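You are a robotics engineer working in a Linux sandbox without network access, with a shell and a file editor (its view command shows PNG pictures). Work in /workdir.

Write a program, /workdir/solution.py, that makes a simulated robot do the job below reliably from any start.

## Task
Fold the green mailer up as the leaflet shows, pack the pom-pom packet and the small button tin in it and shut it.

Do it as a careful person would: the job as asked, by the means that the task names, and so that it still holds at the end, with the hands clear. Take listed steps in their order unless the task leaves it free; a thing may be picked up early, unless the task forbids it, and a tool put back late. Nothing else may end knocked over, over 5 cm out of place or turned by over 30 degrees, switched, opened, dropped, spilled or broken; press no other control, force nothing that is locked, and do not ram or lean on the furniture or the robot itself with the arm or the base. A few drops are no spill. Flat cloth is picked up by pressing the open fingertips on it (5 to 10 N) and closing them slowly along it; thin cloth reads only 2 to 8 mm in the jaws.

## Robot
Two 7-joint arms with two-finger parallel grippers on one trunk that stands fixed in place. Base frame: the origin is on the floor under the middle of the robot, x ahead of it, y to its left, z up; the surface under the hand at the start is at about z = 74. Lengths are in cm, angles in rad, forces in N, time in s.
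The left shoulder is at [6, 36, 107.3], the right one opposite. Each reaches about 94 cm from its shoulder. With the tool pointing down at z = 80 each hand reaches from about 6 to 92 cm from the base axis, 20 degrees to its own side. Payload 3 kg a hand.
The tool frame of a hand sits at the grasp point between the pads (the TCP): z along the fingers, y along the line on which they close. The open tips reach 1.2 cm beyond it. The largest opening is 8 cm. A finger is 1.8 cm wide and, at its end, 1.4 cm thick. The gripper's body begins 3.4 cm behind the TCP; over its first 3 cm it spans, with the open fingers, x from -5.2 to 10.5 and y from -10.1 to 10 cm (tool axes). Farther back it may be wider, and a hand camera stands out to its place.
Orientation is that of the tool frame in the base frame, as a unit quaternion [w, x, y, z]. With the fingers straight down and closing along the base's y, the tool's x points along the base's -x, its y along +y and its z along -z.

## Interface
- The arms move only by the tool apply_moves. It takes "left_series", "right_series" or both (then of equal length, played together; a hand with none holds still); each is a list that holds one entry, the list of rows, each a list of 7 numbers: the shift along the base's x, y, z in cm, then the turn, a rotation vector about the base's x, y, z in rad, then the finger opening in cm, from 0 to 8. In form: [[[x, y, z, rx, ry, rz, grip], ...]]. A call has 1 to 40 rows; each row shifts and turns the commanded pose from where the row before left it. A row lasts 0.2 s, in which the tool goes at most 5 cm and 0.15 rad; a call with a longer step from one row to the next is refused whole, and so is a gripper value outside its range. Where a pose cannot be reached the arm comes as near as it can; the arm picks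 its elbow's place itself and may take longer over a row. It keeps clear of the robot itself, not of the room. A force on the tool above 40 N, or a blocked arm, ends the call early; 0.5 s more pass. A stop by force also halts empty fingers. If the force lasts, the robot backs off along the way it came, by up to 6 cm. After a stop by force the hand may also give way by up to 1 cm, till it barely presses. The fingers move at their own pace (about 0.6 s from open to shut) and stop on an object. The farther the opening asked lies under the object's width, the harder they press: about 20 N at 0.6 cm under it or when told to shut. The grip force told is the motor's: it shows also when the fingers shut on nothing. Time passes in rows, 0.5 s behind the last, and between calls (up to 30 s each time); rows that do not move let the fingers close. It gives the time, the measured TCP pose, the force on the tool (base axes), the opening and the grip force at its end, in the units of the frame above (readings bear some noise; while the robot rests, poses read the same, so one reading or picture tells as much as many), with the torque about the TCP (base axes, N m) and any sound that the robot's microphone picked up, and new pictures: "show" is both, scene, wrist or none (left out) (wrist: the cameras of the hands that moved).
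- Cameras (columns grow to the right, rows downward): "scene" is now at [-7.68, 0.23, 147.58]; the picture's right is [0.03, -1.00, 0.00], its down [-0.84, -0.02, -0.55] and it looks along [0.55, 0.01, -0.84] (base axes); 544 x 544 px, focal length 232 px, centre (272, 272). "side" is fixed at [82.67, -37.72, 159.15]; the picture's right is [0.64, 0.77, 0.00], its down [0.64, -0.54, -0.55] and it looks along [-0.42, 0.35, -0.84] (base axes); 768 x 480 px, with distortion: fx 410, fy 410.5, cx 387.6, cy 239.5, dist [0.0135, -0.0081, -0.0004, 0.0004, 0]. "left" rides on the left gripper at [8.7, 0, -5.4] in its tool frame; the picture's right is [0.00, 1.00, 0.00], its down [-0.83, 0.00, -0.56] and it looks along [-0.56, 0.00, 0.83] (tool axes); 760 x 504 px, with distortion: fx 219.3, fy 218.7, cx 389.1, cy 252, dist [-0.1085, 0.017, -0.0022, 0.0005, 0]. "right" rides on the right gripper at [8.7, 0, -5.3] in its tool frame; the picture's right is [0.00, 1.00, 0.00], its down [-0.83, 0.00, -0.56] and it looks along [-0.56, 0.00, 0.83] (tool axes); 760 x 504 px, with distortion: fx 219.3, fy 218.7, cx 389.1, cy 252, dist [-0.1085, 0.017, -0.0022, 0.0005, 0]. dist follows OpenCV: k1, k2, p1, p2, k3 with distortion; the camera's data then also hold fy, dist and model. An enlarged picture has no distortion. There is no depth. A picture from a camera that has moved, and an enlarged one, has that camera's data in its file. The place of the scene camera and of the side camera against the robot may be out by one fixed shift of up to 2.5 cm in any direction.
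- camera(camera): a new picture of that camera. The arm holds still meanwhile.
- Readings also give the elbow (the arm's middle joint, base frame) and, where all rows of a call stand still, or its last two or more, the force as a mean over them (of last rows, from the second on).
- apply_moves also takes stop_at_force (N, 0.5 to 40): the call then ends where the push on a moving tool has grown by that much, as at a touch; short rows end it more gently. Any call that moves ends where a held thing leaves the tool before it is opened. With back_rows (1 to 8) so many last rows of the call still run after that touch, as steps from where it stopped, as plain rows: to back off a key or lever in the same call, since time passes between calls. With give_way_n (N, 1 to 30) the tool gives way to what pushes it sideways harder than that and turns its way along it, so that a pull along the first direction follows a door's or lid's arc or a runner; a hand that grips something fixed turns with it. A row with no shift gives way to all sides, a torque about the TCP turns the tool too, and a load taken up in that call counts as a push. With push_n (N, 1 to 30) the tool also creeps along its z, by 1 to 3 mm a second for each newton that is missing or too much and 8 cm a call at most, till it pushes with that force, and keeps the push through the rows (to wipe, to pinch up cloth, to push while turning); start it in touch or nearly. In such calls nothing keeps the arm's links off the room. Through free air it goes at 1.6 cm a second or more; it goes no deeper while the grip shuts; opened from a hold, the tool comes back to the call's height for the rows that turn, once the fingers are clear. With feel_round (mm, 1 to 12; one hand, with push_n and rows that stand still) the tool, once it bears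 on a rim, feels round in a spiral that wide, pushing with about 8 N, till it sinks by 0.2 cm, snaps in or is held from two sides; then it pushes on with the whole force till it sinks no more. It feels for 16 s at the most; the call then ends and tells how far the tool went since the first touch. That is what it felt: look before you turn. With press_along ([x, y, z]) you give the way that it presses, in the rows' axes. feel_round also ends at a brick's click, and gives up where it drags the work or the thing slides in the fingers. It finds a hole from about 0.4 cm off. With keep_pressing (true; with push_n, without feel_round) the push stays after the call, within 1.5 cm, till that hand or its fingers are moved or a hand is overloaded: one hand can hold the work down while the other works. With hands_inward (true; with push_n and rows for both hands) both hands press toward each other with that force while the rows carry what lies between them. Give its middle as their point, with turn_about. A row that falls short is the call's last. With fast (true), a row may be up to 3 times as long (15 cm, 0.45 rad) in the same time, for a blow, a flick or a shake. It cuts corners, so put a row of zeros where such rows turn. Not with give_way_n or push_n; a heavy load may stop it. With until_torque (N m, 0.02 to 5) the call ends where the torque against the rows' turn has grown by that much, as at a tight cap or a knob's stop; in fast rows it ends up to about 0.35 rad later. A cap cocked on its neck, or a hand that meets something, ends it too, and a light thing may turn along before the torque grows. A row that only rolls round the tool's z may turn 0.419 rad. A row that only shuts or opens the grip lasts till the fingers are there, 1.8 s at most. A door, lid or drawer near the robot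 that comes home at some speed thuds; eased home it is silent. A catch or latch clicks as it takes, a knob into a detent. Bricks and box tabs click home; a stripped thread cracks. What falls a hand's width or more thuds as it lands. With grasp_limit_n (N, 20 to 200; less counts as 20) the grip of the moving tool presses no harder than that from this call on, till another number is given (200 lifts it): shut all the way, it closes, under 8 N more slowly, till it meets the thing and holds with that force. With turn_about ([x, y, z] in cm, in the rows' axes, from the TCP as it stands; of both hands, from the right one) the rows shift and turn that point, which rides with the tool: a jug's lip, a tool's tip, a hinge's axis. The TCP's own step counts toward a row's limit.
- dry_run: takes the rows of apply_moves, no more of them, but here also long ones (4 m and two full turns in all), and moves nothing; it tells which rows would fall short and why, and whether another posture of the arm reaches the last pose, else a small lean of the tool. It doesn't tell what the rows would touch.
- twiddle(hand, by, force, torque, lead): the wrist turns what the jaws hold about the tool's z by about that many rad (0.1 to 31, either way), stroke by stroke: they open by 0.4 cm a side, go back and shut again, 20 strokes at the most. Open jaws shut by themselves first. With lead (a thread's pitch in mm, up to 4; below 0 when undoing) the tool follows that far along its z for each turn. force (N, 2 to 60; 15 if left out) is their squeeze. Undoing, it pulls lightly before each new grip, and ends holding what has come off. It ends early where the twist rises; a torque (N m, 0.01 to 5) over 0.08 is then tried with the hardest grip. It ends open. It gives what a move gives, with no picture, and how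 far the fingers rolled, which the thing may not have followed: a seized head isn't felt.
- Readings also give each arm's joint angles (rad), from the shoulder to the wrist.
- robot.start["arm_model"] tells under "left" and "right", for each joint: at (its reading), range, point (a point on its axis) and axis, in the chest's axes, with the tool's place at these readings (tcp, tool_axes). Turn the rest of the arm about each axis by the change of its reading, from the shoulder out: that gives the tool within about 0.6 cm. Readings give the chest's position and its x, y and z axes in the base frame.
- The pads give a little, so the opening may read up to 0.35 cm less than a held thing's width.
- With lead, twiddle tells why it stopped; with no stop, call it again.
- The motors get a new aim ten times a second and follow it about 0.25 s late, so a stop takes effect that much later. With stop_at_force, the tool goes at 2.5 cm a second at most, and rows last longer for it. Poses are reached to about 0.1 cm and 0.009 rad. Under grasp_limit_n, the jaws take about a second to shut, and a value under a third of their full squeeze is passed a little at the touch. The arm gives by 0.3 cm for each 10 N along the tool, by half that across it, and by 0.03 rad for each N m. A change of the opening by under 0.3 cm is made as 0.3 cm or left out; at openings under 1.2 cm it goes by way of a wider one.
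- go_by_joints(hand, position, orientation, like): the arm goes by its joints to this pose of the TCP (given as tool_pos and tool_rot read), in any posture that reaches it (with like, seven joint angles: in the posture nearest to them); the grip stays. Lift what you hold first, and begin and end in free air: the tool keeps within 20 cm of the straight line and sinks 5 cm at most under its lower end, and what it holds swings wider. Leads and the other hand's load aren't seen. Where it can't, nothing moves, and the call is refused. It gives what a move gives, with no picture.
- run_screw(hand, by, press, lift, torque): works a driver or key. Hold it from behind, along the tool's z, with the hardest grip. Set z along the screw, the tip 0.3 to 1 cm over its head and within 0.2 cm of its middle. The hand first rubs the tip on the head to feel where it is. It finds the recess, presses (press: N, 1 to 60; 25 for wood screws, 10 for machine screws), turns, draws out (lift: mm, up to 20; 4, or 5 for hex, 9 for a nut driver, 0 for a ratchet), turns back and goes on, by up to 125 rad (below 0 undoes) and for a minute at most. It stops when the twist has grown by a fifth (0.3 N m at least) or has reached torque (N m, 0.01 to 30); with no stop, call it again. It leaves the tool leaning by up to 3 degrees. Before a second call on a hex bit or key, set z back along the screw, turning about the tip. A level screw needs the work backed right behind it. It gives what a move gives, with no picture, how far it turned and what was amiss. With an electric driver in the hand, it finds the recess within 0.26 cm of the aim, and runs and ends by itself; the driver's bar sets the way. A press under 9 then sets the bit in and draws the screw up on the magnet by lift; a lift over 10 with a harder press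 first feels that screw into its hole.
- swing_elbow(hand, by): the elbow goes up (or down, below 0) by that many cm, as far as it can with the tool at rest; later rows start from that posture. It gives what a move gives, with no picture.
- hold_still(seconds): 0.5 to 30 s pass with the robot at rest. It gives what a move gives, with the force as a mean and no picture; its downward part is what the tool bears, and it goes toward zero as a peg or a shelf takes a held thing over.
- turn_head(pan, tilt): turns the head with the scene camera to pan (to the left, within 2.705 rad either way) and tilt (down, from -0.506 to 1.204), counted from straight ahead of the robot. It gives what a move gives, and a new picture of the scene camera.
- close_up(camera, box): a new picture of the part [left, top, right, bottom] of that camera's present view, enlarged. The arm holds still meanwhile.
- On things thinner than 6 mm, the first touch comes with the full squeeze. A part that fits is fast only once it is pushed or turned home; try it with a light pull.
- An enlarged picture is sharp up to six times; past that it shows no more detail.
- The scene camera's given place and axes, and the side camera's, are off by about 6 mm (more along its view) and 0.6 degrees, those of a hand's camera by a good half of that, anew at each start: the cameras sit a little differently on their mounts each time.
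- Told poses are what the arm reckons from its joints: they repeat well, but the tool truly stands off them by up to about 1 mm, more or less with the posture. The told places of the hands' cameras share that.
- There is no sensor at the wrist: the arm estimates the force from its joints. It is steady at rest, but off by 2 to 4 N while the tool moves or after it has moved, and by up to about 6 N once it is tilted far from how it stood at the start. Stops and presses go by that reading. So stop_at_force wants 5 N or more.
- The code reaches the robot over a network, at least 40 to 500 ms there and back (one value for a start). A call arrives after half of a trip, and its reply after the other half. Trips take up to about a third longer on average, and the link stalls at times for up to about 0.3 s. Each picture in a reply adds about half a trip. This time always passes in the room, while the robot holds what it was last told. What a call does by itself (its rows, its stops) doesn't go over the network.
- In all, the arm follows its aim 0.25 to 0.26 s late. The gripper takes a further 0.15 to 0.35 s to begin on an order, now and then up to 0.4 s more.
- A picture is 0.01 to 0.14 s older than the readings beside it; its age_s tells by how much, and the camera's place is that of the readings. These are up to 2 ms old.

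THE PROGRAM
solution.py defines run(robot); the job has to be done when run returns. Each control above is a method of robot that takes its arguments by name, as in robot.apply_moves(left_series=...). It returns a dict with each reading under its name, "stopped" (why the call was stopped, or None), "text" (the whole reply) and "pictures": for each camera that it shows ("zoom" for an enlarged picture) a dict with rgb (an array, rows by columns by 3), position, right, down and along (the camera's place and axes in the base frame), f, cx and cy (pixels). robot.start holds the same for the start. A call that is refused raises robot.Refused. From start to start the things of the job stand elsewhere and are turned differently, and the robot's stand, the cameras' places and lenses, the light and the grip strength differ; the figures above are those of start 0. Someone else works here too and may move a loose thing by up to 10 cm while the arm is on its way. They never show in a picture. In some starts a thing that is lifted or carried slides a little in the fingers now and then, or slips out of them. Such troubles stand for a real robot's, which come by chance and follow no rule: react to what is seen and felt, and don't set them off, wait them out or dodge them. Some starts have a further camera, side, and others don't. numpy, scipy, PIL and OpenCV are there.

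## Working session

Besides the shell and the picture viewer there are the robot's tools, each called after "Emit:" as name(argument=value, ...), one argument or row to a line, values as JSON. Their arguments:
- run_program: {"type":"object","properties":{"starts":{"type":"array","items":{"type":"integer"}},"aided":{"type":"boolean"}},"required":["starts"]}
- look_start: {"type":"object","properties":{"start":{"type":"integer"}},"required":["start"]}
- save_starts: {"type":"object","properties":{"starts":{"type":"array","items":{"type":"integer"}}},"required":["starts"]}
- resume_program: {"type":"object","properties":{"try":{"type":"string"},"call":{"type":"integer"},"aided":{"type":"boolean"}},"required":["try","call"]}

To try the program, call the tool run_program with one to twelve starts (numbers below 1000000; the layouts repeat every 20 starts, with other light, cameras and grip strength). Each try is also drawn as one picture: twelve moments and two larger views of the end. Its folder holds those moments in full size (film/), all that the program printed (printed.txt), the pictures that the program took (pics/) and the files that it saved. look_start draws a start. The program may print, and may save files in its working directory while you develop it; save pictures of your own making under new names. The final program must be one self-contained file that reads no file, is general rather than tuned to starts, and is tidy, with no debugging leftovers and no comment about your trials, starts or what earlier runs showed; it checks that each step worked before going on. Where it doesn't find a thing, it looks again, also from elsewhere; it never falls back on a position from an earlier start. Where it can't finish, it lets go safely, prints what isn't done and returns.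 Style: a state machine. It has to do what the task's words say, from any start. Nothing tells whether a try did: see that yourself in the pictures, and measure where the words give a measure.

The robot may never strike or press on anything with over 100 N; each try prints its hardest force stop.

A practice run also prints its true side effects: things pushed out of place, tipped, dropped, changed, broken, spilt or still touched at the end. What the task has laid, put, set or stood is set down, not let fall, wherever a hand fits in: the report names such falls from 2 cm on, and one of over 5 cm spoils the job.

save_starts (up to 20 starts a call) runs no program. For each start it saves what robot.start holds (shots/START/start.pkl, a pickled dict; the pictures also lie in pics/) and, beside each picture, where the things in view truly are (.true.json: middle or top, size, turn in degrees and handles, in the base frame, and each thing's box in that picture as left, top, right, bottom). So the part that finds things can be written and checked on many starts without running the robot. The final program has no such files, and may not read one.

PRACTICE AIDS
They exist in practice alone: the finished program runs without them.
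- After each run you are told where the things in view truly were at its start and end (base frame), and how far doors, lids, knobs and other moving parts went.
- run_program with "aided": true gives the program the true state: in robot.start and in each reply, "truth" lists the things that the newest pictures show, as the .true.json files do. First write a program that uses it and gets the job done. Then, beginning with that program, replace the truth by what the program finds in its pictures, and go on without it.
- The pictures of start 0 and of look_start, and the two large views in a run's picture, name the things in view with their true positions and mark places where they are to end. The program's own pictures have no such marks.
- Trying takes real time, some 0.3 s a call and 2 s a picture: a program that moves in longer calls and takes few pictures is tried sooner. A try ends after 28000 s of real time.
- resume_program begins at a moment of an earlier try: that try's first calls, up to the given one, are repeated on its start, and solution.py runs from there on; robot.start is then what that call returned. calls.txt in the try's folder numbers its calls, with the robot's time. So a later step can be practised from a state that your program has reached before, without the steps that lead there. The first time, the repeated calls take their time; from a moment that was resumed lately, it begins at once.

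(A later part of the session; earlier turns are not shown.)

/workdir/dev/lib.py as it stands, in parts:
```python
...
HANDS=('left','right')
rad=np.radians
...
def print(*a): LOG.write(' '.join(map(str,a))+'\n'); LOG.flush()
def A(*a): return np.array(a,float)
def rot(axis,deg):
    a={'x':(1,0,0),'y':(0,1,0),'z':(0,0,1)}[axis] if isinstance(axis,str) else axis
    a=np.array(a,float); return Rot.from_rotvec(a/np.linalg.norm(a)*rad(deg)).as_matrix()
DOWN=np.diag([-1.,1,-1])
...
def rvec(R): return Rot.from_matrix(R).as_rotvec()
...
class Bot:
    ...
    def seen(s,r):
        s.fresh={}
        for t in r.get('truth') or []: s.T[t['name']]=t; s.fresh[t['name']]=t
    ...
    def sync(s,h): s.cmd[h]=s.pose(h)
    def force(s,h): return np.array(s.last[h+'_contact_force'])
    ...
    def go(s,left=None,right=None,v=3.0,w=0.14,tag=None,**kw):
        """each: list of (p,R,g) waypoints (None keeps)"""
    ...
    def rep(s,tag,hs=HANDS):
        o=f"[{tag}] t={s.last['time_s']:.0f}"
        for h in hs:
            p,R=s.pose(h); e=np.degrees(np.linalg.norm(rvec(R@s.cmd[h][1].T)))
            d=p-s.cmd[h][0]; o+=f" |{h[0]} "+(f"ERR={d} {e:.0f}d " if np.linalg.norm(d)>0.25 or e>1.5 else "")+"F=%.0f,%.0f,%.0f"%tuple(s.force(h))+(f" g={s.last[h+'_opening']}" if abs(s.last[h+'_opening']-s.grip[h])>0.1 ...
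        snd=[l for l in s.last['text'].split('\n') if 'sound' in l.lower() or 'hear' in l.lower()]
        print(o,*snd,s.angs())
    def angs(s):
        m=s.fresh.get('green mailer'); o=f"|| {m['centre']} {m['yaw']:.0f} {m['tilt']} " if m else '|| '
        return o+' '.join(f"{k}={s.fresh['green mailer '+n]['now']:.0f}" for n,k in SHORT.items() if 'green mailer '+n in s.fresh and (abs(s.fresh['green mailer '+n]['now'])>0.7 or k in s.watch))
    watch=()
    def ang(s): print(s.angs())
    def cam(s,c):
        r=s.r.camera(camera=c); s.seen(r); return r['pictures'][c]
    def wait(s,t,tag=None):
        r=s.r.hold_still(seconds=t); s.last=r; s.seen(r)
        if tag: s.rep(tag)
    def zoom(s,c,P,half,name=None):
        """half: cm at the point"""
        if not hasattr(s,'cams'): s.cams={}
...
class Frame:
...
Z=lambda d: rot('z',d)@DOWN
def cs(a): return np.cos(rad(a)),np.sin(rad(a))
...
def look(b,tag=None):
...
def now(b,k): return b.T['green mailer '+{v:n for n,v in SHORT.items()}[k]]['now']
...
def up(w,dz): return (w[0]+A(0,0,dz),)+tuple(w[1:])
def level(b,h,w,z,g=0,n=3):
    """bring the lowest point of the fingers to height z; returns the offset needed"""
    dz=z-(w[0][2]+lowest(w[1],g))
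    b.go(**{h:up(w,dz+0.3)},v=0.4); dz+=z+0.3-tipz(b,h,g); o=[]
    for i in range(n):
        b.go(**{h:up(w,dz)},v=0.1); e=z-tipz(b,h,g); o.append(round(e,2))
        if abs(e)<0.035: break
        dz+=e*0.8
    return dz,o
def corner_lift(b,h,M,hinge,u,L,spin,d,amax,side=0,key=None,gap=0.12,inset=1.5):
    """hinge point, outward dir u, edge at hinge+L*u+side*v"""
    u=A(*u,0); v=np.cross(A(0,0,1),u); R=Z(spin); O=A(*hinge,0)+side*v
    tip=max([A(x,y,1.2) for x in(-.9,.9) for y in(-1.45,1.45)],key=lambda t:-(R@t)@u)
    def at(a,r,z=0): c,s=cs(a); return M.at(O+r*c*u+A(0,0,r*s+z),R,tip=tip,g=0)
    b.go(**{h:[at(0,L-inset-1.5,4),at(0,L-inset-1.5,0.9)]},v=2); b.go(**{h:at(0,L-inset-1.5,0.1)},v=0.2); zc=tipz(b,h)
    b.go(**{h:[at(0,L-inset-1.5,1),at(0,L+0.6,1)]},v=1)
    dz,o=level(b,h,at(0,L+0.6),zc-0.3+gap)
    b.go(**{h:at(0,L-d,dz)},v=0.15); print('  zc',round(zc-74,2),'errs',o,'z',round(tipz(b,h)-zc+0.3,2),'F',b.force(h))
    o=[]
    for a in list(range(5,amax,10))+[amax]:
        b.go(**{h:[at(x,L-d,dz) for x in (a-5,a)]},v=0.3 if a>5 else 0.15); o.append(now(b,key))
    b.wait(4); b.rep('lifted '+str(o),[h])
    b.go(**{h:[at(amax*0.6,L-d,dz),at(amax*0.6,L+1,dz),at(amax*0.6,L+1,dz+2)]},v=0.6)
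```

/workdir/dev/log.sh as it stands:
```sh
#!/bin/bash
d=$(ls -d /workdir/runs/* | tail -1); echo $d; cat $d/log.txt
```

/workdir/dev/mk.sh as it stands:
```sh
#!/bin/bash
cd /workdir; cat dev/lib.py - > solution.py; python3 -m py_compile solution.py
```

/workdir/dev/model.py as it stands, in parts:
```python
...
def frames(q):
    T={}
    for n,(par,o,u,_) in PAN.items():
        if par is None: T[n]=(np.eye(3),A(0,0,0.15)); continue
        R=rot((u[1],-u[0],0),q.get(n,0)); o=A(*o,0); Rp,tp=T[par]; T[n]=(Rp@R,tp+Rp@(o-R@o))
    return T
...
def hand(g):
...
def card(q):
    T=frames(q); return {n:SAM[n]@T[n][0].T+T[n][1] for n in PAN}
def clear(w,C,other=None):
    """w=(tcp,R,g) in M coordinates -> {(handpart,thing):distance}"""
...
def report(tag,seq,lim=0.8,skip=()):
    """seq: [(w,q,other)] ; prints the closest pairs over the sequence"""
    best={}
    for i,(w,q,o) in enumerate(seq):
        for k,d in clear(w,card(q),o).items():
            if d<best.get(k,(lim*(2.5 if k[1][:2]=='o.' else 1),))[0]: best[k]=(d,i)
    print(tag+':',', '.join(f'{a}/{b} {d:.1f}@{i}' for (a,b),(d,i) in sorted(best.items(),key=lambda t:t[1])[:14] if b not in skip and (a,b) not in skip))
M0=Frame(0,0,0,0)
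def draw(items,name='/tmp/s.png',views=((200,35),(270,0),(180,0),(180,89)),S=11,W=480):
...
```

```bash
cd /workdir; python3 - <<'E'
s=open('dev/lib.py').read()
s=s.replace("""        snd=[l for l""","""        if s.joints:
            for h in hs: o+=f" {h[0]}q="+str([int(x) for x in np.degrees(s.last[h+'_joint angles'])]).replace(' ','')
        snd=[l for l""").replace("    watch=()\n","    watch=(); joints=False\n")
s=s.replace("b.go(**{h:[at(x,L-d,dz) for x in (a-5,a)]},v=0.3 if a>5 else 0.15); o.append(now(b,key))","b.go(**{h:[at(x,L-d,dz) for x in (a-5,a)]},v=0.3 if a>5 else 0.15); o.append((int(now(b,key)),int(b.force(h)@(M.R@u))))")
s=s.replace("o.append(round(e,2))","o.append(round(float(e),2))")
open('dev/lib.py','w').write(s)
E
dev/mk.sh <<'E'
def run(robot):
    b=Bot(robot); b.watch=('front',); b.joints=True
    M=look(b,'start'); RH=rot('y',38)@DOWN; b.rep('0')
    b.go(left=M.at((0.5,-1,5),RH,g=8),right=M.at((-11,-4,8),Z(45),g=0),tag='a')
    b.go(left=M.at((0.5,-1,1.3),RH),v=1.5); b.go(left=M.at((0.5,-1,-0.15),RH),v=0.2,tag='hold')
    corner_lift(b,'right',M,(-5.65,0),(-1,0),6.22,45,0.85,35,side=3,key='front',inset=0.5,gap=0.1)
    b.go(left=M.at((0.5,-1,1.3),RH),v=0.5); M=look(b,'lifted')
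    def at(a,r=5.1):
        c,s=cs(a); return M.at((-5.65-r*c-0.15*s,-5,0.15+r*s-0.15*c),rot('y',np.interp(a,(90,145),(-20,-33)))@DOWN,tip=(-0.8,0,1.15))
    b.go(left=M.at((3.7,3,1.3),RH),right=up(at(6,7.2),1.5),tag='b'); b.go(left=M.at((3.7,3,0.1),RH),right=at(6,7.2),v=0.2,tag='hold')
    b.go(right=[at(12,5.8),at(20,5.3)]+[at(a) for a in range(30,141,10)]+[at(146)],v=0.6,tag='fold'); b.wait(6,'held')
    b.go(right=[at(a) for a in range(140,69,-10)]+[up(at(60,7),4)],v=1,tag='c')
    b.go(left=M.at((3.7,3,1.3),RH),v=0.5); b.go(left=[M.at((6,3,12),RH),M.at((0,18,12),Z(-90))],right=M.at((-5,-15,14),DOWN),tag='d')
    M=look(b,'front done'); b.watch=('back',)
    b.go(right=M.at((0,-12,14),Z(-15)),tag='e')
    b.go(right=M.at((5,-10,14),Z(-30)),tag='e')
    b.go(right=M.at((10,-8,14),Z(-45)),tag='e')
    b.go(right=M.at((15,-4,10),Z(-45)),tag='e')
E
```

```text
(no output)
```

Emit:
run_program(
  starts=[17],
  aided=true,
)

```text
start 17: the program ran to its end; ended at 60 s after 30 calls; force stops 0; side effects: none; picture: runs/023_start17/film.png
truly, at the start (base frame, cm): green mailer middle [45.9, -4.6, 74.1], turned -89.0 degrees; pom-pom packet middle [43.1, 25.4, 74.9], turned 20.0 degrees; green mailer inside top [46.3, -4.6, 74.3], turned -89.0 degrees; small button tin middle [46.8, -37.0, 74.9], turned -46.0 degrees; green mailer left lid wing middle [63.1, 6.3, 74.1], turned to 0.0 degrees (shut 90.0, open 0.0); green mailer left back ear middle [54.3, 7.1, 74.1], turned to 0.0 degrees (shut 90.0, open 0.0); green mailer left inner wall middle [45.4, 14.8, 74.1], turned to 0.0 degrees (shut 90.0, open 0.0); green mailer left wall top middle [45.5, 11.4, 74.1], turned to 0.0 degrees (shut 90.0, open 0.0); mailer leaflet middle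 [86.0, 0.5, 87.3], turned -91.0 degrees; green mailer left outer wall middle [45.6, 7.9, 74.1], turned to -0.0 degrees (shut 90.0, open 0.0); green mailer right inner wall middle [46.4, -24.0, 74.1], turned to 0.0 degrees (shut 90.0, open 0.0); end board middle [50.5, 45.3, 79.1], turned -90.0 degrees; green mailer right wall top middle [46.3, -20.6, 74.1], turned to 0.0 degrees (shut 90.0, open 0.0); green mailer lid middle [63.3, -4.2, 74.1], turned to -0.0 degrees (shut 90.0, open 0.0); green mailer tuck flap middle [71.6, -4.0, 74.1], turned to -0.0 degrees (shut 90.0, open 0.0); green mailer right outer wall middle [46.2, -17.1, 74.1], turned to -0.0 degrees (shut 90.0, open 0.0)
truly, at the end (base frame, cm): green mailer middle [46.5, -4.8, 74.2], turned -87.0 degrees; pom-pom packet middle [43.1, 25.4, 74.9], turned 20.0 degrees; green mailer inside top [46.9, -4.8, 74.3], turned -87.0 degrees; small button tin middle [46.8, -37.0, 74.9], turned -46.0 degrees; green mailer lid middle [63.9, -3.9, 74.2], turned to -0.0 degrees (shut 90.0, open 0.0); green mailer right lid wing middle [64.5, -14.4, 74.2], turned to 0.0 degrees (shut 90.0, open 0.0); green mailer left inner wall middle [45.5, 14.6, 74.2], turned to -0.1 degrees (shut 90.0, open 0.0); green mailer left wall top middle [45.6, 11.2, 74.2], turned to -0.1 degrees (shut 90.0, open 0.0); green mailer back wall middle [55.3, -4.4, 74.2], turned to 0.0 degrees (shut 90.0, open 0.0); green mailer left front ear middle [39.7, 6.4, 77.1], turned to -1.0 degrees (shut 90.0, open 0.0); green mailer left outer wall middle [45.8, 7.7, 74.2], turned to 0.1 degrees (shut 90.0, open 0.0); green mailer right back ear middle [55.7, -15.8, 74.2], turned to 0.1 degrees (shut 90.0, open 0.0); green mailer tuck flap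 middle [72.1, -3.5, 74.2], turned to 0.0 degrees (shut 90.0, open 0.0); green mailer left back ear middle [54.5, 7.1, 74.2], turned to 0.1 degrees (shut 90.0, open 0.0); green mailer left lid wing middle [63.4, 6.6, 74.2], turned to 0.0 degrees (shut 90.0, open 0.0); green mailer right outer wall middle [47.1, -17.3, 74.2], turned to 0.0 degrees (shut 90.0, open 0.0)
truly, parts that move: green mailer left lid wing turns from 90 (shut) to 0 (open) degrees: 0 at the start, 0 to 0 on the way, 0 at the end; green mailer left back ear turns from 90 (shut) to 0 (open) degrees: 0 at the start, 0 to 0.1 on the way, 0.1 at the end; green mailer left inner wall turns from 90 (shut) to 0 (open) degrees: 0 at the start, -0.1 to 0 on the way, -0.1 at the end; green mailer left wall top turns from 90 (shut) to 0 (open) degrees: 0 at the start, -0.1 to 0 on the way, -0.1 at the end; green mailer left outer wall turns from 90 (shut) to 0 (open) degrees: -0 at the start, -0 to 0.8 on the way, 0.1 at the end; green mailer right inner wall turns from 90 (shut) to 0 (open) degrees: 0 at the start, 0 to 0 on the way, -0 at the end; green mailer right wall top turns from 90 (shut) to 0 (open) degrees: 0 at the start, 0 to 0 on the way, -0 at the end; green mailer lid turns from 90 (shut) to 0 (open) degrees: -0 at the start, -0 to -0 on the way, -0 at the end
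```

```bash
cd /workdir; dev/log.sh | cut -c1-260
```

```text
/workdir/runs/023_start17
<start> [45.9  -4.63] 1.2 || [45.9, -4.6, 74.1] -89 0 
[0] t=0 |l F=0,0,0 |r F=0,0,0 lq=[10,15,3,112,-1,52,14] rq=[1,-22,4,142,2,60,5] || [45.9, -4.6, 74.1] -89 0 
[a] t=3 |l F=-1,-3,2 |r F=-1,0,1 lq=[25,46,15,92,12,72,33] rq=[21,6,20,156,-7,17,2] || [45.9, -4.6, 74.1] -89 0 front=0
[hold] t=7 |l ERR=[-0.03 -0.04  0.95] 0d F=-9,5,26 lq=[25,51,15,90,11,69,32] || [45.9, -4.6, 74.1] -89 0 front=0
  zc 0.34 errs [-0.0] z 0.08 F [-9.2  1.8  2.9]
[lifted [(3, 10), (10, 8), (19, 8), (28, 9)]] t=26 |r ERR=[-0.37 -0.1  -0.05] 0d F=-9,1,1 rq=[28,16,13,153,-19,11,13] || [46.3, -4.8, 74.1] -88 0 front=29 Lo=1
<lifted> [46.14 -4.7 ] 1.7 || [46.1, -4.7, 74.1] -88 0 front=13
[b] t=32 |l F=-2,-2,2 |r F=1,-0,2 lq=[22,51,13,89,11,72,29] rq=[99,29,-48,164,-18,-17,74] || [46.1, -4.7, 74.1] -88 0 front=13
[hold] t=34 |l ERR=[ 0.06 -0.04  0.72] 0d F=-5,2,18 |r F=-0,0,-1 lq=[22,52,13,88,10,72,29] rq=[98,34,-47,162,-23,-20,80] || [46.1, -4.7, 74.1] -88 0 front=13
[fold] t=40 |r ERR=[-0.07 -0.05  0.38] 0d F=-4,-0,9 rq=[96,45,-53,153,-17,-26,75] || [46.6, -4.8, 74.1] -87 0 front=138 Lfe=-6 Rfe=-6
[held] t=47 |l ERR=[ 0.39 -0.08  0.73] 1d F=2,-0,17 |r ERR=[-0.02 -0.05  0.33] 0d F=-3,0,8 lq=[22,52,13,88,11,71,29] rq=[96,45,-53,153,-17,-26,75] || [46.6, -4.8, 74.1] -87 0 front=139 Lfe=-9 Rfe=-9
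[c] t=50 |r F=-0,-1,-1 rq=[123,14,-80,164,-25,-1,68] || [46.6, -4.8, 74.1] -87 0 front=81 Lfe=-1 Rfe=-1
[d] t=56 |l F=-0,-1,0 |r F=0,1,-0 lq=[6,6,22,145,-5,28,-54] rq=[157,9,-130,157,14,29,12] || [46.5, -4.8, 74.2] -87 0 front=81 Lfe=-1 Rfe=-1
<front done> [46.46 -4.81] 2.8 || [46.5, -4.8, 74.2] -87 0 front=81 Lfe=-1 Rfe=-1
[e] t=57 |r F=-0,1,1 rq=[141,-5,-117,146,-9,31,44] || [46.5, -4.8, 74.2] -87 0 back=0 front=81 Lfe=-1 Rfe=-1
[e] t=58 |r F=0,1,-1 rq=[147,-18,-123,134,-26,37,70] || [46.5, -4.8, 74.2] -87 0 back=0 front=81 Lfe=-1 Rfe=-1
[e] t=59 |r F=-1,-0,-1 rq=[152,-28,-126,123,-34,44,90] || [46.5, -4.8, 74.2] -87 0 back=0 Lfe=-1 Rfe=-1
[e] t=60 |r F=-1,-0,-1 rq=[160,-44,-129,108,-45,50,96] || [46.5, -4.8, 74.2] -87 0 back=0 Lfe=-1
```

```bash
cd /workdir
cat > dev/kin.py <<'E'
import sys,pickle; sys.path.insert(0,'/workdir/dev')
from model import *
AM=pickle.load(open('/workdir/shots/17/start.pkl','rb'))['arm_model']
class Arm:
    def __init__(s,h):
        m=AM[h]; s.at=np.array(m['at']); s.lim=np.array(m['range']); s.P=np.array(m['point'])+A(0,0,107.3); s.ax=np.array(m['axis']); s.tcp=np.array(m['tcp'])+A(0,0,107.3); s.R=np.array(m['tool_axes']).T; s.h=h
    def fk(s,q):
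        R=np.eye(3); t=np.zeros(3); P=[];X=[]
        for i in range(7):
            P.append(R@s.P[i]+t); X.append(R@s.ax[i]); r=Rot.from_rotvec(s.ax[i]*(q[i]-s.at[i])).as_matrix(); t=t+R@(s.P[i]-r@s.P[i]); R=R@r
        p=R@s.tcp+t; P=np.array(P); X=np.array(X)
        return p,R@s.R,np.r_[np.cross(X,p-P).T,X.T*30],P
    def ik(s,p,R,q,pull=0,n=60):
        q=np.array(q,float); mid=s.lim.mean(1); half=np.ptp(s.lim,axis=1)/2
        for i in range(n):
            p0,R0,J,_=s.fk(q); e=np.r_[p-p0,rvec(R@R0.T)*30]
            if np.linalg.norm(e)<0.02 and (not pull or i>25): break
            e*=min(1,8/max(1e-9,np.linalg.norm(e))); Ji=J.T@np.linalg.inv(J@J.T+np.eye(6)*1.0); u=(q-mid)/half
            g=-np.sign(u)*np.maximum(np.abs(u)-0.75,0)*1.0-pull*A(0,0,q[2],0,0,0,0)
            q=np.clip(q+Ji@e+(np.eye(7)-np.linalg.pinv(J)@J)@g*(i<n-10),s.lim[:,0],s.lim[:,1])
        return q,np.linalg.norm(e)
ARM={h:Arm(h) for h in HANDS}
def reach(tag,h,ws,places=((35,0),(45,0),(56,0))):
    """ws in M0 coordinates; prints worst joint margins"""
    a=ARM[h]; o=[]
    for x,y in places:
        off=A(x,y,74); q=A(0.7,0.3,0,2.2,0,0.8,0.7); worst=(999,); err=0
        for i,w in enumerate(ws):
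            q,e=a.ik(w[0]+off,w[1],q,pull=0.5*(i==0),n=150 if i==0 else 40); err=max(err,e)
            m=np.degrees(np.minimum(q-a.lim[:,0],a.lim[:,1]-q)); worst=min(worst,(int(m.min()),int(m.argmin())+1,i,int(np.degrees(q[2]))))
        o.append(f"x{x}: m{worst[0]} j{worst[1]}@{worst[2]} q3={worst[3]}"+(f" ERR{err:.1f}" if err>0.1 else ''))
    print(' reach',tag,h,' | '.join(o))
def lean(az,deg,spin):
    """top of the hand leans toward azimuth az by deg; the camera stands toward azimuth spin"""
    return rot((-np.sin(rad(az)),np.cos(rad(az)),0),deg)@Z(spin-180)
E
cat > /tmp/t.py <<'E'
from kin import *
print(np.degrees(ARM['right'].ik(A(46,-4.6,74)+M0.at((-11,-4,8),Z(45))[0],Z(45),A(.3,.1,.3,2.7,0,.3,0))[0]))
for h in HANDS:
  for az,d,sp in ((0,0,180),(180,33,180),(0,38,180),(90,30,90),(90,30,-90),(-90,30,90),(-90,30,-90),(0,0,0)):
    reach(str((az,d,sp)),h,[M0.at((-3,0,4),lean(az,d,sp))])
E
dev/py /tmp/t.py
python3 - <<'E'
import json,glob
for i in range(20):
    t=json.load(open(glob.glob(f'/workdir/shots/{i}/pics/*scene.true.json')[0])); t=t if isinstance(t,list) else t['things']
    d={x['name']:x for x in t}
    print(i,[(k[:6],d[k]['centre'][:2]) for k in ('green mailer','mailer leaflet','pom-pom packet','small button tin') if k in d])
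E
```

```text
[ 22.33   6.24  19.57 156.18  -6.75  18.06   3.21]
 reach (0, 0, 180) left x35: m27 j4@0 q3=0 | x45: m39 j4@0 q3=0 | x56: m56 j4@0 q3=0
 reach (180, 33, 180) left x35: m0 j7@0 q3=4 ERR8.0 | x45: m23 j6@0 q3=-43 | x56: m25 j6@0 q3=-42
 reach (0, 38, 180) left x35: m48 j4@0 q3=0 | x45: m61 j2@0 q3=0 | x56: m48 j2@0 q3=0
 reach (90, 30, 90) left x35: m6 j6@0 q3=8 | x45: m26 j6@0 q3=39 | x56: m53 j4@0 q3=6
 reach (90, 30, -90) left x35: m30 j4@0 q3=0 | x45: m39 j4@0 q3=0 | x56: m53 j4@0 q3=0
 reach (-90, 30, 90) left x35: m47 j4@0 q3=0 | x45: m59 j4@0 q3=0 | x56: m56 j2@0 q3=0
 reach (-90, 30, -90) left x35: m0 j7@0 q3=-63 ERR1.7 | x45: m0 j7@0 q3=-55 ERR1.7 | x56: m0 j7@0 q3=-47 ERR2.0
 reach (0, 0, 0) left x35: m0 j7@0 q3=-61 ERR8.0 | x45: m0 j7@0 q3=-60 ERR8.0 | x56: m0 j7@0 q3=-57 ERR8.0
 reach (0, 0, 180) right x35: m27 j4@0 q3=0 | x45: m39 j4@0 q3=0 | x56: m56 j4@0 q3=0
 reach (180, 33, 180) right x35: m0 j7@0 q3=4 ERR8.0 | x45: m23 j6@0 q3=-43 | x56: m25 j6@0 q3=-42
 reach (0, 38, 180) right x35: m48 j4@0 q3=0 | x45: m61 j2@0 q3=0 | x56: m48 j2@0 q3=0
 reach (90, 30, 90) right x35: m0 j7@0 q3=-63 ERR1.7 | x45: m0 j7@0 q3=-55 ERR1.7 | x56: m0 j7@0 q3=-47 ERR2.0
 reach (90, 30, -90) right x35: m47 j4@0 q3=0 | x45: m59 j4@0 q3=0 | x56: m56 j2@0 q3=0
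 reach (-90, 30, 90) right x35: m30 j4@0 q3=0 | x45: m39 j4@0 q3=0 | x56: m53 j4@0 q3=0
 reach (-90, 30, -90) right x35: m6 j6@0 q3=8 | x45: m26 j6@0 q3=39 | x56: m53 j4@0 q3=6
 reach (0, 0, 0) right x35: m27 j4@0 q3=2 | x45: m39 j4@0 q3=2 | x56: m56 j4@0 q3=2
0 [('green ', [44.3, -0.1]), ('pom-po', [39.4, 29.7]), ('small ', [53.0, -28.9])]
1 [('green ', [39.3, 3.2]), ('pom-po', [45.2, 46.1]), ('small ', [37.2, -24.9])]
2 [('green ', [49.3, 6.8]), ('pom-po', [41.4, 33.7]), ('small ', [42.7, -17.1])]
3 [('green ', [49.6, 15.6]), ('pom-po', [50.7, 44.8]), ('small ', [55.6, -27.8])]
4 [('green ', [62.1, 2.3]), ('pom-po', [64.1, 29.1]), ('small ', [64.0, -24.5])]
5 [('green ', [50.7, 2.2]), ('pom-po', [71.7, 39.3]), ('small ', [50.3, -29.6])]
6 [('green ', [51.9, -11.8]), ('pom-po', [61.2, 23.8]), ('small ', [44.7, -28.2])]
7 [('green ', [49.4, 13.0]), ('mailer', [84.3, 5.6]), ('pom-po', [46.5, 32.6]), ('small ', [39.8, -18.2])]
8 [('green ', [52.5, 4.2]), ('pom-po', [54.8, 38.3]), ('small ', [45.7, -21.4])]
9 [('green ', [48.4, -9.8]), ('pom-po', [52.4, 18.7]), ('small ', [42.3, -33.6])]
10 [('green ', [47.2, 4.4]), ('pom-po', [38.6, 41.7]), ('small ', [56.1, -21.8])]
11 [('green ', [48.3, 3.5]), ('pom-po', [54.3, 44.6]), ('small ', [53.1, -24.8])]
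12 [('green ', [35.2, 4.0]), ('mailer', [79.6, 10.0]), ('pom-po', [42.8, 40.3]), ('small ', [31.2, -28.9])]
13 [('green ', [41.0, 3.8]), ('pom-po', [35.8, 29.3]), ('small ', [37.2, -32.4])]
14 [('green ', [41.5, 1.4]), ('pom-po', [45.9, 38.7]), ('small ', [38.8, -35.1])]
15 [('green ', [48.0, -5.0]), ('pom-po', [48.7, 37.9]), ('small ', [53.1, -38.1])]
16 [('green ', [53.7, -4.0]), ('pom-po', [56.2, 21.6]), ('small ', [46.4, -27.8])]
17 [('green ', [45.9, -4.6]), ('mailer', [86.0, 0.5]), ('pom-po', [43.1, 25.4]), ('small ', [46.8, -37.0])]
18 [('green ', [49.8, 8.2]), ('pom-po', [60.0, 35.6]), ('small ', [48.8, -37.9])]
19 [('green ', [63.3, 7.1]), ('mailer', [94.6, -11.3]), ('pom-po', [65.0, 31.4]), ('small ', [57.2, -29.2])]
```

```bash
cd /workdir; cat >> dev/lib.py <<'E'
def lean(az,deg,spin):
    """top of the hand leans toward azimuth az by deg; the camera stands toward azimuth spin"""
    return rot((-np.sin(rad(az)),np.cos(rad(az)),0),deg)@Z(spin-180)
HAND={1:'left',-1:'right'}
def pinch_wp(M,s,z=4.4,g=None,y=6.6,x=-5.65):
    return M.at((x,s*y,z),lean(s*90,28,s*90),g=g)
def ear_wp(M,s,end,e,z=3.6,r=3.9,back=0):
    """end=+1 back ear, -1 front ear"""
    c,sn=cs(e); u=A(-end*sn,s*c,0); n=A(-end*c,-s*sn,0)
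    if end>0: sp=np.interp(e,(0,20,100,150),(90,100,160,170)); R=lean(s*np.interp(e,(0,20,100,150),(90,100,140,150)),np.interp(e,(0,30,100),(42,40,27)),s*sp)
    else: R=lean(s*100,15,s*165)
    P=np.array([(x,y,zz) for x in(-.9,.9) for y in(-1.45,1.45) for zz in(0,-1.0)])@R.T
    return M.at(A(5.65*end,8.99*s,z)+r*u-((P@n).max()+0.15+back)*n,R,g=0)
E
sed -i '/^def lean/,$d' dev/kin.py
cat > /tmp/t.py <<'E'
from kin import *
q0=dict(front=90,back=85)
H=pinch_wp(M0,-1,g=0.3)
report('hold',[(H,dict(q0,Rfe=85,Rbe=85),None)])
reach('hold','right',[H])
for end,k,o in((1,'Lbe',{}),(-1,'Lfe',{'Lbe':87})):
    E=list(range(0,151,15)); W=[ear_wp(M0,1,end,e,r=np.interp(e,(0,50),(4.6,3.9)),z=np.interp(e,(0,60),(3.0,3.6))) for e in E]
    report(k,[(w,dict(q0,**o,**{k:e}),H) for w,e in zip(W,E)]); reach(k,'left',W)
    if end>0: draw([((W[i],H),dict(q0,Lbe=E[i])) for i in(0,4,10)])
E
dev/py /tmp/t.py
```

```text
hold: tip+/front -0.0@0, tip-/front 0.0@0, fin+/front 0.2@0, fin-/front 0.2@0, fin-/Rfe 0.3@0, fb+/front 0.4@0, fb-/front 0.4@0, tip+/Rfe 0.6@0, tip-/Rfe 0.6@0, fb-/Rfe 0.6@0, fb+/Rfe 0.6@0, fin+/Rfe 0.6@0
 reach hold right x35: m3 j6@0 q3=6 | x45: m23 j4@0 q3=39 | x56: m43 j4@0 q3=5
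Lbe: fin-/Lbe -0.5@0, tip-/Lbe -0.4@0, black/Lw -0.1@3, cam/Lfe -0.0@10, cam/front 0.0@10, cam/table 0.4@0, body/Lfe 0.7@4, tip+/Lbe 0.7@10, cam/Li 0.8@2
 reach Lbe left x35: m0 j6@3 q3=43 ERR6.4 | x45: m2 j6@6 q3=43 | x56: m20 j6@10 q3=14
Lfe: tip+/Lfe 0.0@1, tip-/Lfe 0.0@7, fin-/Lfe 0.0@9, fin+/Lfe 0.1@1, tip+/Lbe 0.7@8
 reach Lfe left x35: m1 j4@0 q3=0 | x45: m14 j4@0 q3=43 | x56: m34 j4@0 q3=1
```

View /tmp/s.png

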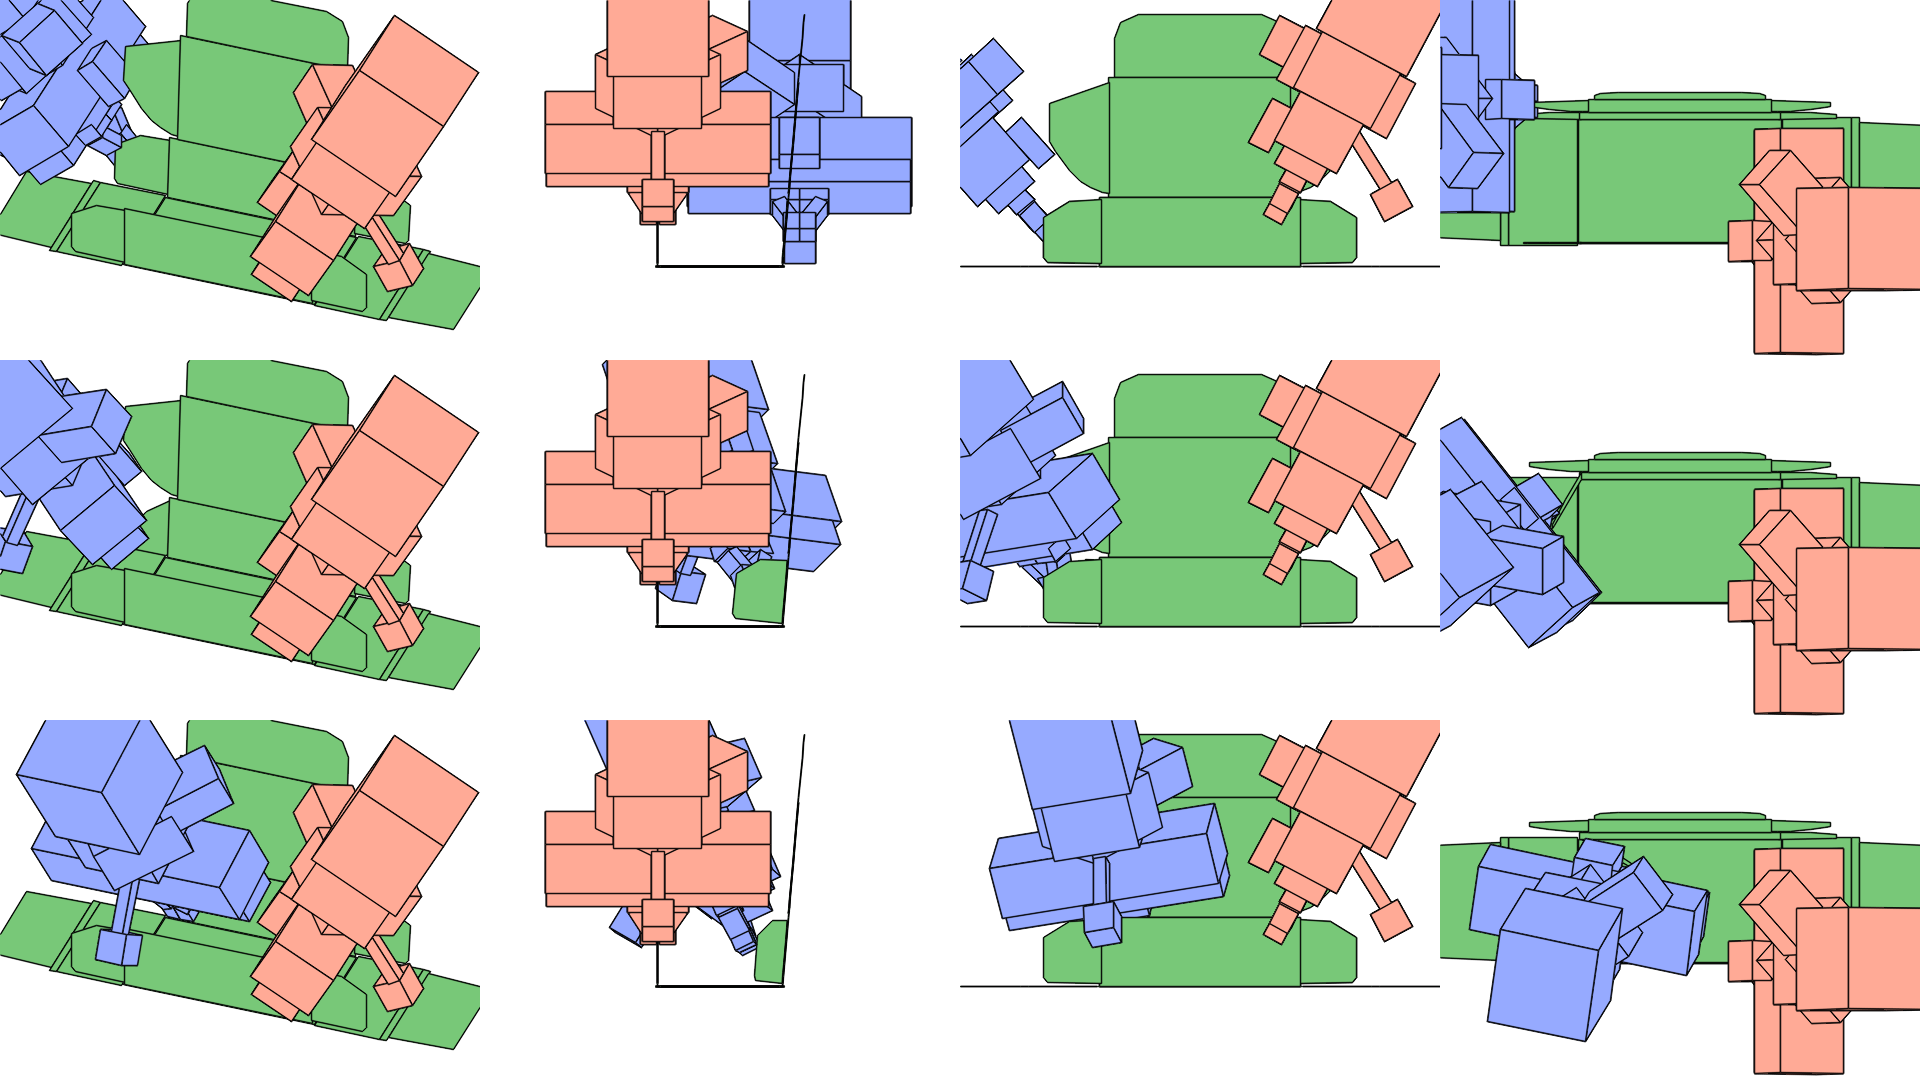

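```bash
cd /workdir; nproc; cat > dev/opt.py <<'E'
from kin import *
from scipy.optimize import minimize
FING=('tip+','tip-','fin+','fin-','fb+','fb-')
def margin(h,w,place=(51,0)):
    a=ARM[h]; q,e=a.ik(w[0]+A(*place,74),w[1],A(0.5,0.3,0.3,2.2,0,0.6,0.0),pull=0,n=45)
    return np.degrees(np.minimum(q-a.lim[:,0],a.lim[:,1]-q)).min()-e*5
def settle(P,n,R,g,pts):
    """tcp such that the fingers just touch the sampled panel, coming along n; P = where the finger axis end meets the plane"""
    p=P-R@A(0,0,1.2)-n*4; H=hand(g)
    for i in range(14):
        L=(pts-p)@R; d=min(sdf(H[k],L).min() for k in FING)-0.15; p=p+n*min(d,2)
        if abs(d)<0.02: break
    return p
def score(w,C,other,skip,cap=1.6):
    c=clear(w,C,other); v=np.array([min(d/(2 if k[1][:2]=='o.' else 1),cap) for k,d in c.items() if not (k[0] in FING and k[1] in skip)])
    return np.sum((cap-v)**2)
E
cat > /tmp/t.py <<'E'
from opt import *
from multiprocessing import Pool
q0=dict(front=90,back=86); H=pinch_wp(M0,-1,g=0.3)
def job(e):
    q=dict(q0,Lbe=e); C=card(q); C={k:v for k,v in C.items() if k[0]!='R'}; T=frames(q)['Lbe']
    n=T[0]@A(0,0,1)
    def mk(x):
        R=lean(*x[:3]); P=T[0]@A(5.65+x[4],8.99+x[3],0)+T[1]
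        return (settle(P,n,R,0,C['Lbe']),R,0)
    x0=A(np.interp(e,(0,150),(100,160)),np.interp(e,(0,150),(42,15)),np.interp(e,(0,150),(100,180)),4,3.5)
    def f(x):
        x=x0+x*A(20,10,20,.5,.5); w=mk(x)
        return score(w,C,H,('Lbe',))+max(0,20-margin('left',w))**2*0.005+max(0,x[3]-4.3)**2*5+max(0,3.4-x[3])**2*5+max(0,x[4]-4.0)**2*5+0.02*np.sum(((x-x0)/A(20,10,20,.5,.5))**2)
    r=minimize(f,np.zeros(5),method='Nelder-Mead',options=dict(maxfev=260,initial_simplex=np.r_[np.zeros((1,5)),np.eye(5)])); x=x0+r.x*A(20,10,20,.5,.5); w=mk(x)
    c=sorted((round(float(d),1),k) for k,d in clear(w,C,H).items() if not(k[0] in FING and k[1]=='Lbe'))[:4]
    return f"{e} {x} tip={w[0]+w[1]@A(0,0,1.2)} m={margin('left',w):.0f} {c}"
with Pool(4) as p:
    for s in p.map(job,(0,20,40,60,90,120,150)): print(s)
E
time OMP_NUM_THREADS=1 dev/py /tmp/t.py
```

```text
0 [57.16 44.19 87.12  4.33  4.03] tip=[ 7.48 13.32  4.06] m=52 [(1.4, ('body2', 'Lw')), (1.4, ('cam', 'table')), (1.6, ('black', 'Lw')), (1.7, ('body', 'Lw'))]
20 [ 98.43  45.58 139.5    4.35   4.01] tip=[ 6.14 13.7   4.13] m=42 [(1.3, ('black', 'Lw')), (1.4, ('body', 'table')), (1.5, ('body2', 'Lw')), (1.6, ('body', 'Lw'))]
40 [114.01  37.7  167.11   4.37   3.28] tip=[ 4.46 13.5   3.52] m=20 [(1.2, ('black', 'Lw')), (1.4, ('body', 'table')), (1.5, ('body2', 'Lw')), (1.5, ('cam', 'Lfe'))]
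60 [110.84  46.96 149.89   4.37   4.01] tip=[ 2.93 12.51  4.36] m=17 [(1.2, ('black', 'Lw')), (1.4, ('cam', 'Li')), (1.6, ('body', 'Li')), (1.6, ('body', 'table'))]
90 [139.86  24.48 144.73   4.34   4.02] tip=[ 1.6  10.65  4.46] m=18 [(1.4, ('black', 'Lw')), (1.5, ('body', 'front')), (1.8, ('body2', 'Lw')), (1.9, ('body', 'Lfe'))]
120 [153.94  22.31 175.94   4.24   3.65] tip=[1.38 8.37 4.11] m=22 [(1.6, ('black', 'Lw')), (1.6, ('cam', 'Lfe')), (1.7, ('cam', 'front')), (1.8, ('black', 'lid'))]
150 [158.92  26.69 195.01   4.37   4.01] tip=[2.38 6.   4.4 ] m=18 [(0.9, ('cam', 'front')), (1.1, ('black', 'lid')), (1.4, ('black', 'Lw')), (1.6, ('body2', 'Lfe'))]
real	0m24.016s
user	0m46.030s
sys	0m0.137s
```

```bash
cd /workdir; cat > /tmp/t.py <<'E'
from opt import *
q0=dict(front=90,back=86); H=pinch_wp(M0,-1,g=0.3)
E=(0,20,40,60,90,120,145,162)
def table(k,end,az,le,sp,r,h,extra):
    W=[]
    for i,e in enumerate(E):
        q=dict(q0,**extra,**{k:e}); C=card(q); T=frames(q)[k]; n=T[0]@A(0,0,1); R=lean(az[i],le[i],sp[i])
        p=settle(T[0]@A(end*(5.65+h[i]),8.99+r[i],0)+T[1],n,R,0,C[k]); W.append((p,R,0)); t=p+R@A(0,0,1.2)
        print(f"({t[0]:.1f},{t[1]:.1f},{t[2]:.1f},{az[i]},{le[i]},{sp[i]}),",end='')
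    print()
    S=[];WW=[]
    for i in range(len(E)-1):
        for f in(0,.5):
            w=(W[i][0]*(1-f)+W[i+1][0]*f,Rot.from_rotvec(rvec(W[i+1][1]@W[i][1].T)*f).as_matrix()@W[i][1],0); WW.append(w); S.append((w,dict(q0,**extra,**{k:E[i]*(1-f)+E[i+1]*f}),H))
    S.append((W[-1],dict(q0,**extra,**{k:155}),H))
    report(k,S,1.2,skip=[(f,k) for f in FING]); reach(k,'left',WW,((48,0),(51,0),(54,0)))
table('Lbe',1,(65,98,114,120,140,154,158,158),(44,45,41,37,26,23,24,25),(95,135,155,155,155,176,188,192),(4.2,4.3,4.3,4.3,4.3,4.2,4.2,4.2),(3.8,3.8,3.6,3.8,3.9,3.9,4,4),{})
table('Lfe',-1,[100]*8,(8,8,8,8,10,12,14,14),[170]*8,(3.4,3.4,3.5,3.6,3.7,3.8,3.8,3.8),[3.7]*8,{'Lbe':87})
# reverse fold of the back crease
for a in (0,25,50):
    c,s=cs(a); b=a/2; Rb=rot('y',b); hinge=A(5.65-11.3*c,0,11.3*s)
    Hh=(hinge+Rb@(H[0]-A(-5.65,0,0)),Rb@H[1],0.3); B=M0.at((9.5,3,0.3),rot('y',38)@DOWN,g=8)
    print(a,sorted((round(float(d),1),k) for k,d in clear(B,{},Hh).items() if k[1][0]=='o')[:3])
reach('press back','left',[B],((38,0),(50,0)))
E
dev/py /tmp/t.py
```

```text
(7.5,13.2,3.8,65,44,95),(6.1,13.6,3.9,98,45,135),(4.5,13.4,3.8,114,41,155),(3.0,12.5,4.1,120,37,155),(1.6,10.7,4.3,140,26,155),(1.5,8.3,4.4,154,23,176),(2.2,6.5,4.4,158,24,188),(3.3,5.4,4.3,158,25,192),
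Lbe: black/lid 0.1@14, cam/front 0.2@14, black/Lw 0.2@4, grip/tuck 0.4@14, body2/Lw 1.1@0, cam/Li 1.1@1, body2/lid 1.2@14, body2/o.black 2.1@12, body2/o.body2 2.7@14, body/o.body 2.8@14
 reach Lbe left x48: m23 j6@11 q3=-2 | x51: m19 j6@12 q3=4 | x54: m12 j6@12 q3=20
(-6.9,12.4,3.9,100,8,170),(-5.7,12.6,3.8,100,8,170),(-4.7,12.7,3.9,100,8,170),(-3.4,12.3,3.9,100,8,170),(-2.0,10.7,3.9,100,10,170),(-1.5,8.6,3.9,100,12,170),(-2.0,6.9,3.9,100,14,170),(-3.0,5.9,3.9,100,14,170),
Lfe: tip+/Lbe 0.9@10, fin+/Lbe 1.1@10, fin-/front 1.2@14, body/o.black 1.7@14, body2/o.black 2.1@14
 reach Lfe left x48: m22 j4@0 q3=2 | x51: m26 j4@0 q3=1 | x54: m30 j4@0 q3=1
0 [(6.7, ('body2', 'o.body')), (7.1, ('body', 'o.body')), (7.3, ('body2', 'o.body2'))]
25 [(5.4, ('body2', 'o.body')), (6.2, ('body2', 'o.body2')), (6.4, ('body', 'o.body'))]
50 [(2.9, ('body2', 'o.body')), (3.5, ('body2', 'o.body2')), (5.1, ('body', 'o.body'))]
 reach press back left x38: m53 j2@0 q3=0 | x50: m34 j2@0 q3=0
```

```bash
cd /workdir; cat > dev/steps.py <<'E'
NOM=[0.5,0.3,0.2,2.2,0,0.8,0.4]
def home(b,h,w):
    q=Rot.from_matrix(w[1]).as_quat()
    r=b.r.go_by_joints(hand=h,position=list(map(float,w[0])),orientation=[float(q[3]),*map(float,q[:3])],like=NOM); b.last=r; b.seen(r); b.sync(h)
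def park(M,s,g=None): return M.at((0,s*20,18),DOWN if 0 else lean(0,0,180),g=g)
def front_wall(b):
    M=look(b,'start'); RH=rot('y',38)@DOWN
    b.go(left=M.at((0.5,-1,5),RH,g=8),right=M.at((-11,-4,8),Z(45),g=0))
    b.go(left=M.at((0.5,-1,1.3),RH),v=1.5); b.go(left=M.at((0.5,-1,-0.15),RH),v=0.2)
    corner_lift(b,'right',M,(-5.65,0),(-1,0),6.22,45,0.9,35,side=3,key='front',inset=0.5,gap=0.1)
    b.go(left=M.at((0.5,-1,1.3),RH),v=0.5); M=look(b)
    def at(a,r=5.1):
        c,s=cs(a); return M.at((-5.65-r*c-0.15*s,-3,0.15+r*s-0.15*c),rot('y',np.interp(a,(90,145),(-15,-30)))@DOWN,tip=(-0.8,0,1.15))
    b.go(left=M.at((3.7,3,1.3),RH),right=up(at(6,7.2),1.5)); b.go(left=M.at((3.7,3,0.1),RH),right=at(6,7.2),v=0.2)
    b.go(right=[at(12,5.8),at(20,5.3)]+[at(a) for a in range(30,141,10)]+[at(146)],v=0.6); b.wait(6,'held')
    b.go(right=[at(a) for a in range(140,69,-10)]+[up(at(60,7),5)],v=1)
    b.go(left=M.at((3.7,3,1.3),RH),v=0.5); b.go(left=[M.at((6,3,12),RH),park(M,1)],right=park(M,-1)); home(b,'right',park(M,-1))
def pinch(b,M,s):
    h=HAND[s]
    b.go(**{h:[up(pinch_wp(M,s,g=4,x=-6.1),6),pinch_wp(M,s,g=4,x=-6.1)]},v=2)
    b.go(**{h:pinch_wp(M,s,g=1.2,x=-5.8)}); b.go(**{h:pinch_wp(M,s,g=0)},tag='pinch')
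def unpinch(b,M,s):
    h=HAND[s]; b.go(**{h:pinch_wp(M,s,g=3)}); b.go(**{h:[up(pinch_wp(M,s,g=3),6),park(M,s)]})
def drag(b,M,s,N):
    k=8; W=[pinch_wp(Frame(*(M.o[:2]+(N.o-M.o)[:2]*i/k),M.deg+(N.deg-M.deg)*i/k),s) for i in range(k+1)]
    b.go(**{HAND[s]:[up(w,0.2) for w in W]+[W[-1]]},v=1.5,w=0.08,tag='drag')
def back_wall(b):
    M=look(b,'front done'); pinch(b,M,-1); drag(b,M,-1,Frame(48,0,0)); M=look(b,'dragged')
    RH=rot('y',38)@DOWN
    b.go(left=[M.at((9.5,3,8),RH,g=8),M.at((9.5,3,1.3),RH)]); b.go(left=M.at((9.5,3,0.2),RH),v=0.25)
    def at(a):
        c,s=cs(a); Rb=rot('y',a/2); H=pinch_wp(M0,-1)
        return (M.p(A(5.65-11.3*c,0,11.3*s)+Rb@(H[0]-A(-5.65,0,0))),M.R@Rb@H[1])
    b.go(right=[at(a) for a in range(0,56,5)],v=1,tag='tilt'); b.wait(5); b.go(right=[at(a) for a in range(55,29,-5)],v=1)
    b.go(left=M.at((9.5,3,1.3),RH),v=0.5); b.go(left=[M.at((14,3,10),RH),M.at((14,18,16),RH),park(M,1)])
    b.go(right=[at(a) for a in range(30,-1,-5)],v=1,tag='down'); unpinch(b,M,-1)
    M=look(b,'back set'); RH=lean(90,20,90)
    def at(a,r=21.6):
        c,s=cs(a); return M.at((5.65+r*c+0.15*s,2,0.15+r*s-0.15*c),rot('y',np.interp(a,(20,90,150),(12,20,0)))@DOWN,tip=(0.8,0,1.15),g=0)
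    a0=now(b,'back')
    b.go(left=[M.at((0,18.5,6),RH,g=8),M.at((0,18.5,1.2),RH)],right=[M.at((10,-10,22),DOWN,g=0),up(at(a0,25),4)]); b.go(left=M.at((0,18.5,0.1),RH),v=0.25,tag='hold')
    b.go(right=at(a0-5,25),v=2)
    for A0,A1 in ((a0-4,60),(60,100),(100,135),(135,148),(148,156)):
        b.go(right=[at(a,np.interp(a,(a0,55,100,150),(22.7,22.2,21.2,21))) for a in np.linspace(A0,A1,6)],v=1.2,tag=f'back {A1}',show='scene')
    b.wait(6,'held')
    b.go(right=[at(a) for a in range(150,69,-10)]+[up(at(70),4)],v=2); b.go(left=M.at((0,18.5,1.5),RH),v=0.5)
    b.go(left=[M.at((0,20,10),RH),park(M,1)],right=[M.at((12,-22,28),DOWN),park(M,-1)]); look(b,'back done')
EARS={1:[(7.5,13.2,3.8,65,44,95),(6.1,13.6,3.9,98,45,135),(4.5,13.4,3.8,114,41,155),(3.0,12.5,4.1,120,37,155),(1.6,10.7,4.3,140,26,155),(1.5,8.3,4.4,154,23,176),(2.2,6.5,4.5,158,24,188),(3.2,5.5,4.6,158,26,192)],
-1:[(-6.9,12.4,3.9,100,8,170),(-5.7,12.6,3.8,100,8,170),(-4.7,12.7,3.9,100,8,170),(-3.4,12.3,3.9,100,8,170),(-2.0,10.7,3.9,100,10,170),(-1.5,8.6,3.9,100,12,170),(-2.0,6.9,3.9,100,14,170),(-2.8,6.1,3.9,100,14,170)]}
def pose(M,s,k,d=(0,0,0),g=0): return M.at((k[0]+d[0],s*(k[1]+d[1]),k[2]+d[2]),lean(s*k[3],k[4],s*k[5]),g=g)
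def ears(b,M,s):
    h=HAND[s]; K=EARS[1]
    b.go(**{h:[pose(M,s,K[0],(0,8,8)),pose(M,s,K[0],(1.5,4,1)),pose(M,s,K[0],(1.5,0,0))]})
    b.go(**{h:[pose(M,s,k) for k in K[:5]]},v=0.7,w=0.1,tag='be90',show='scene'); b.go(**{h:[pose(M,s,k) for k in K[5:]]},v=0.6,w=0.1,show='scene'); b.wait(5,'be')
    b.go(**{h:[pose(M,s,k) for k in K[6:2:-1]]},v=1.2); K2=EARS[-1]
    b.go(**{h:[pose(M,s,K[3],(-2,2,6)),pose(M,s,K2[0],(-1.2,0,6)),pose(M,s,K2[0],(-1.2,0,0))]},v=2); K=K2
    b.go(**{h:[pose(M,s,k) for k in K]},v=0.7,w=0.1,show='scene'); b.wait(5,'fe')
    b.go(**{h:[pose(M,s,k) for k in K[6:2:-1]]},v=1.2); b.go(**{h:[pose(M,s,K[3],(0,1,6)),park(M,s)]},tag='ears done')
E
cat > dev/mk.sh <<'E'
#!/bin/bash
cd /workdir; cat dev/lib.py dev/steps.py - > solution.py; python3 -m py_compile solution.py
E
dev/mk.sh <<'E'
def run(robot):
    b=Bot(robot)
    front_wall(b); b.joints=True; back_wall(b)
    M=look(b); pinch(b,M,-1); drag(b,M,-1,Frame(51,0,0)); M=look(b,'placed'); b.go(right=up(pinch_wp(M,-1),-0.2),v=0.1,tag='press')
    ears(b,M,1)
E
```

```text
(no output)
```

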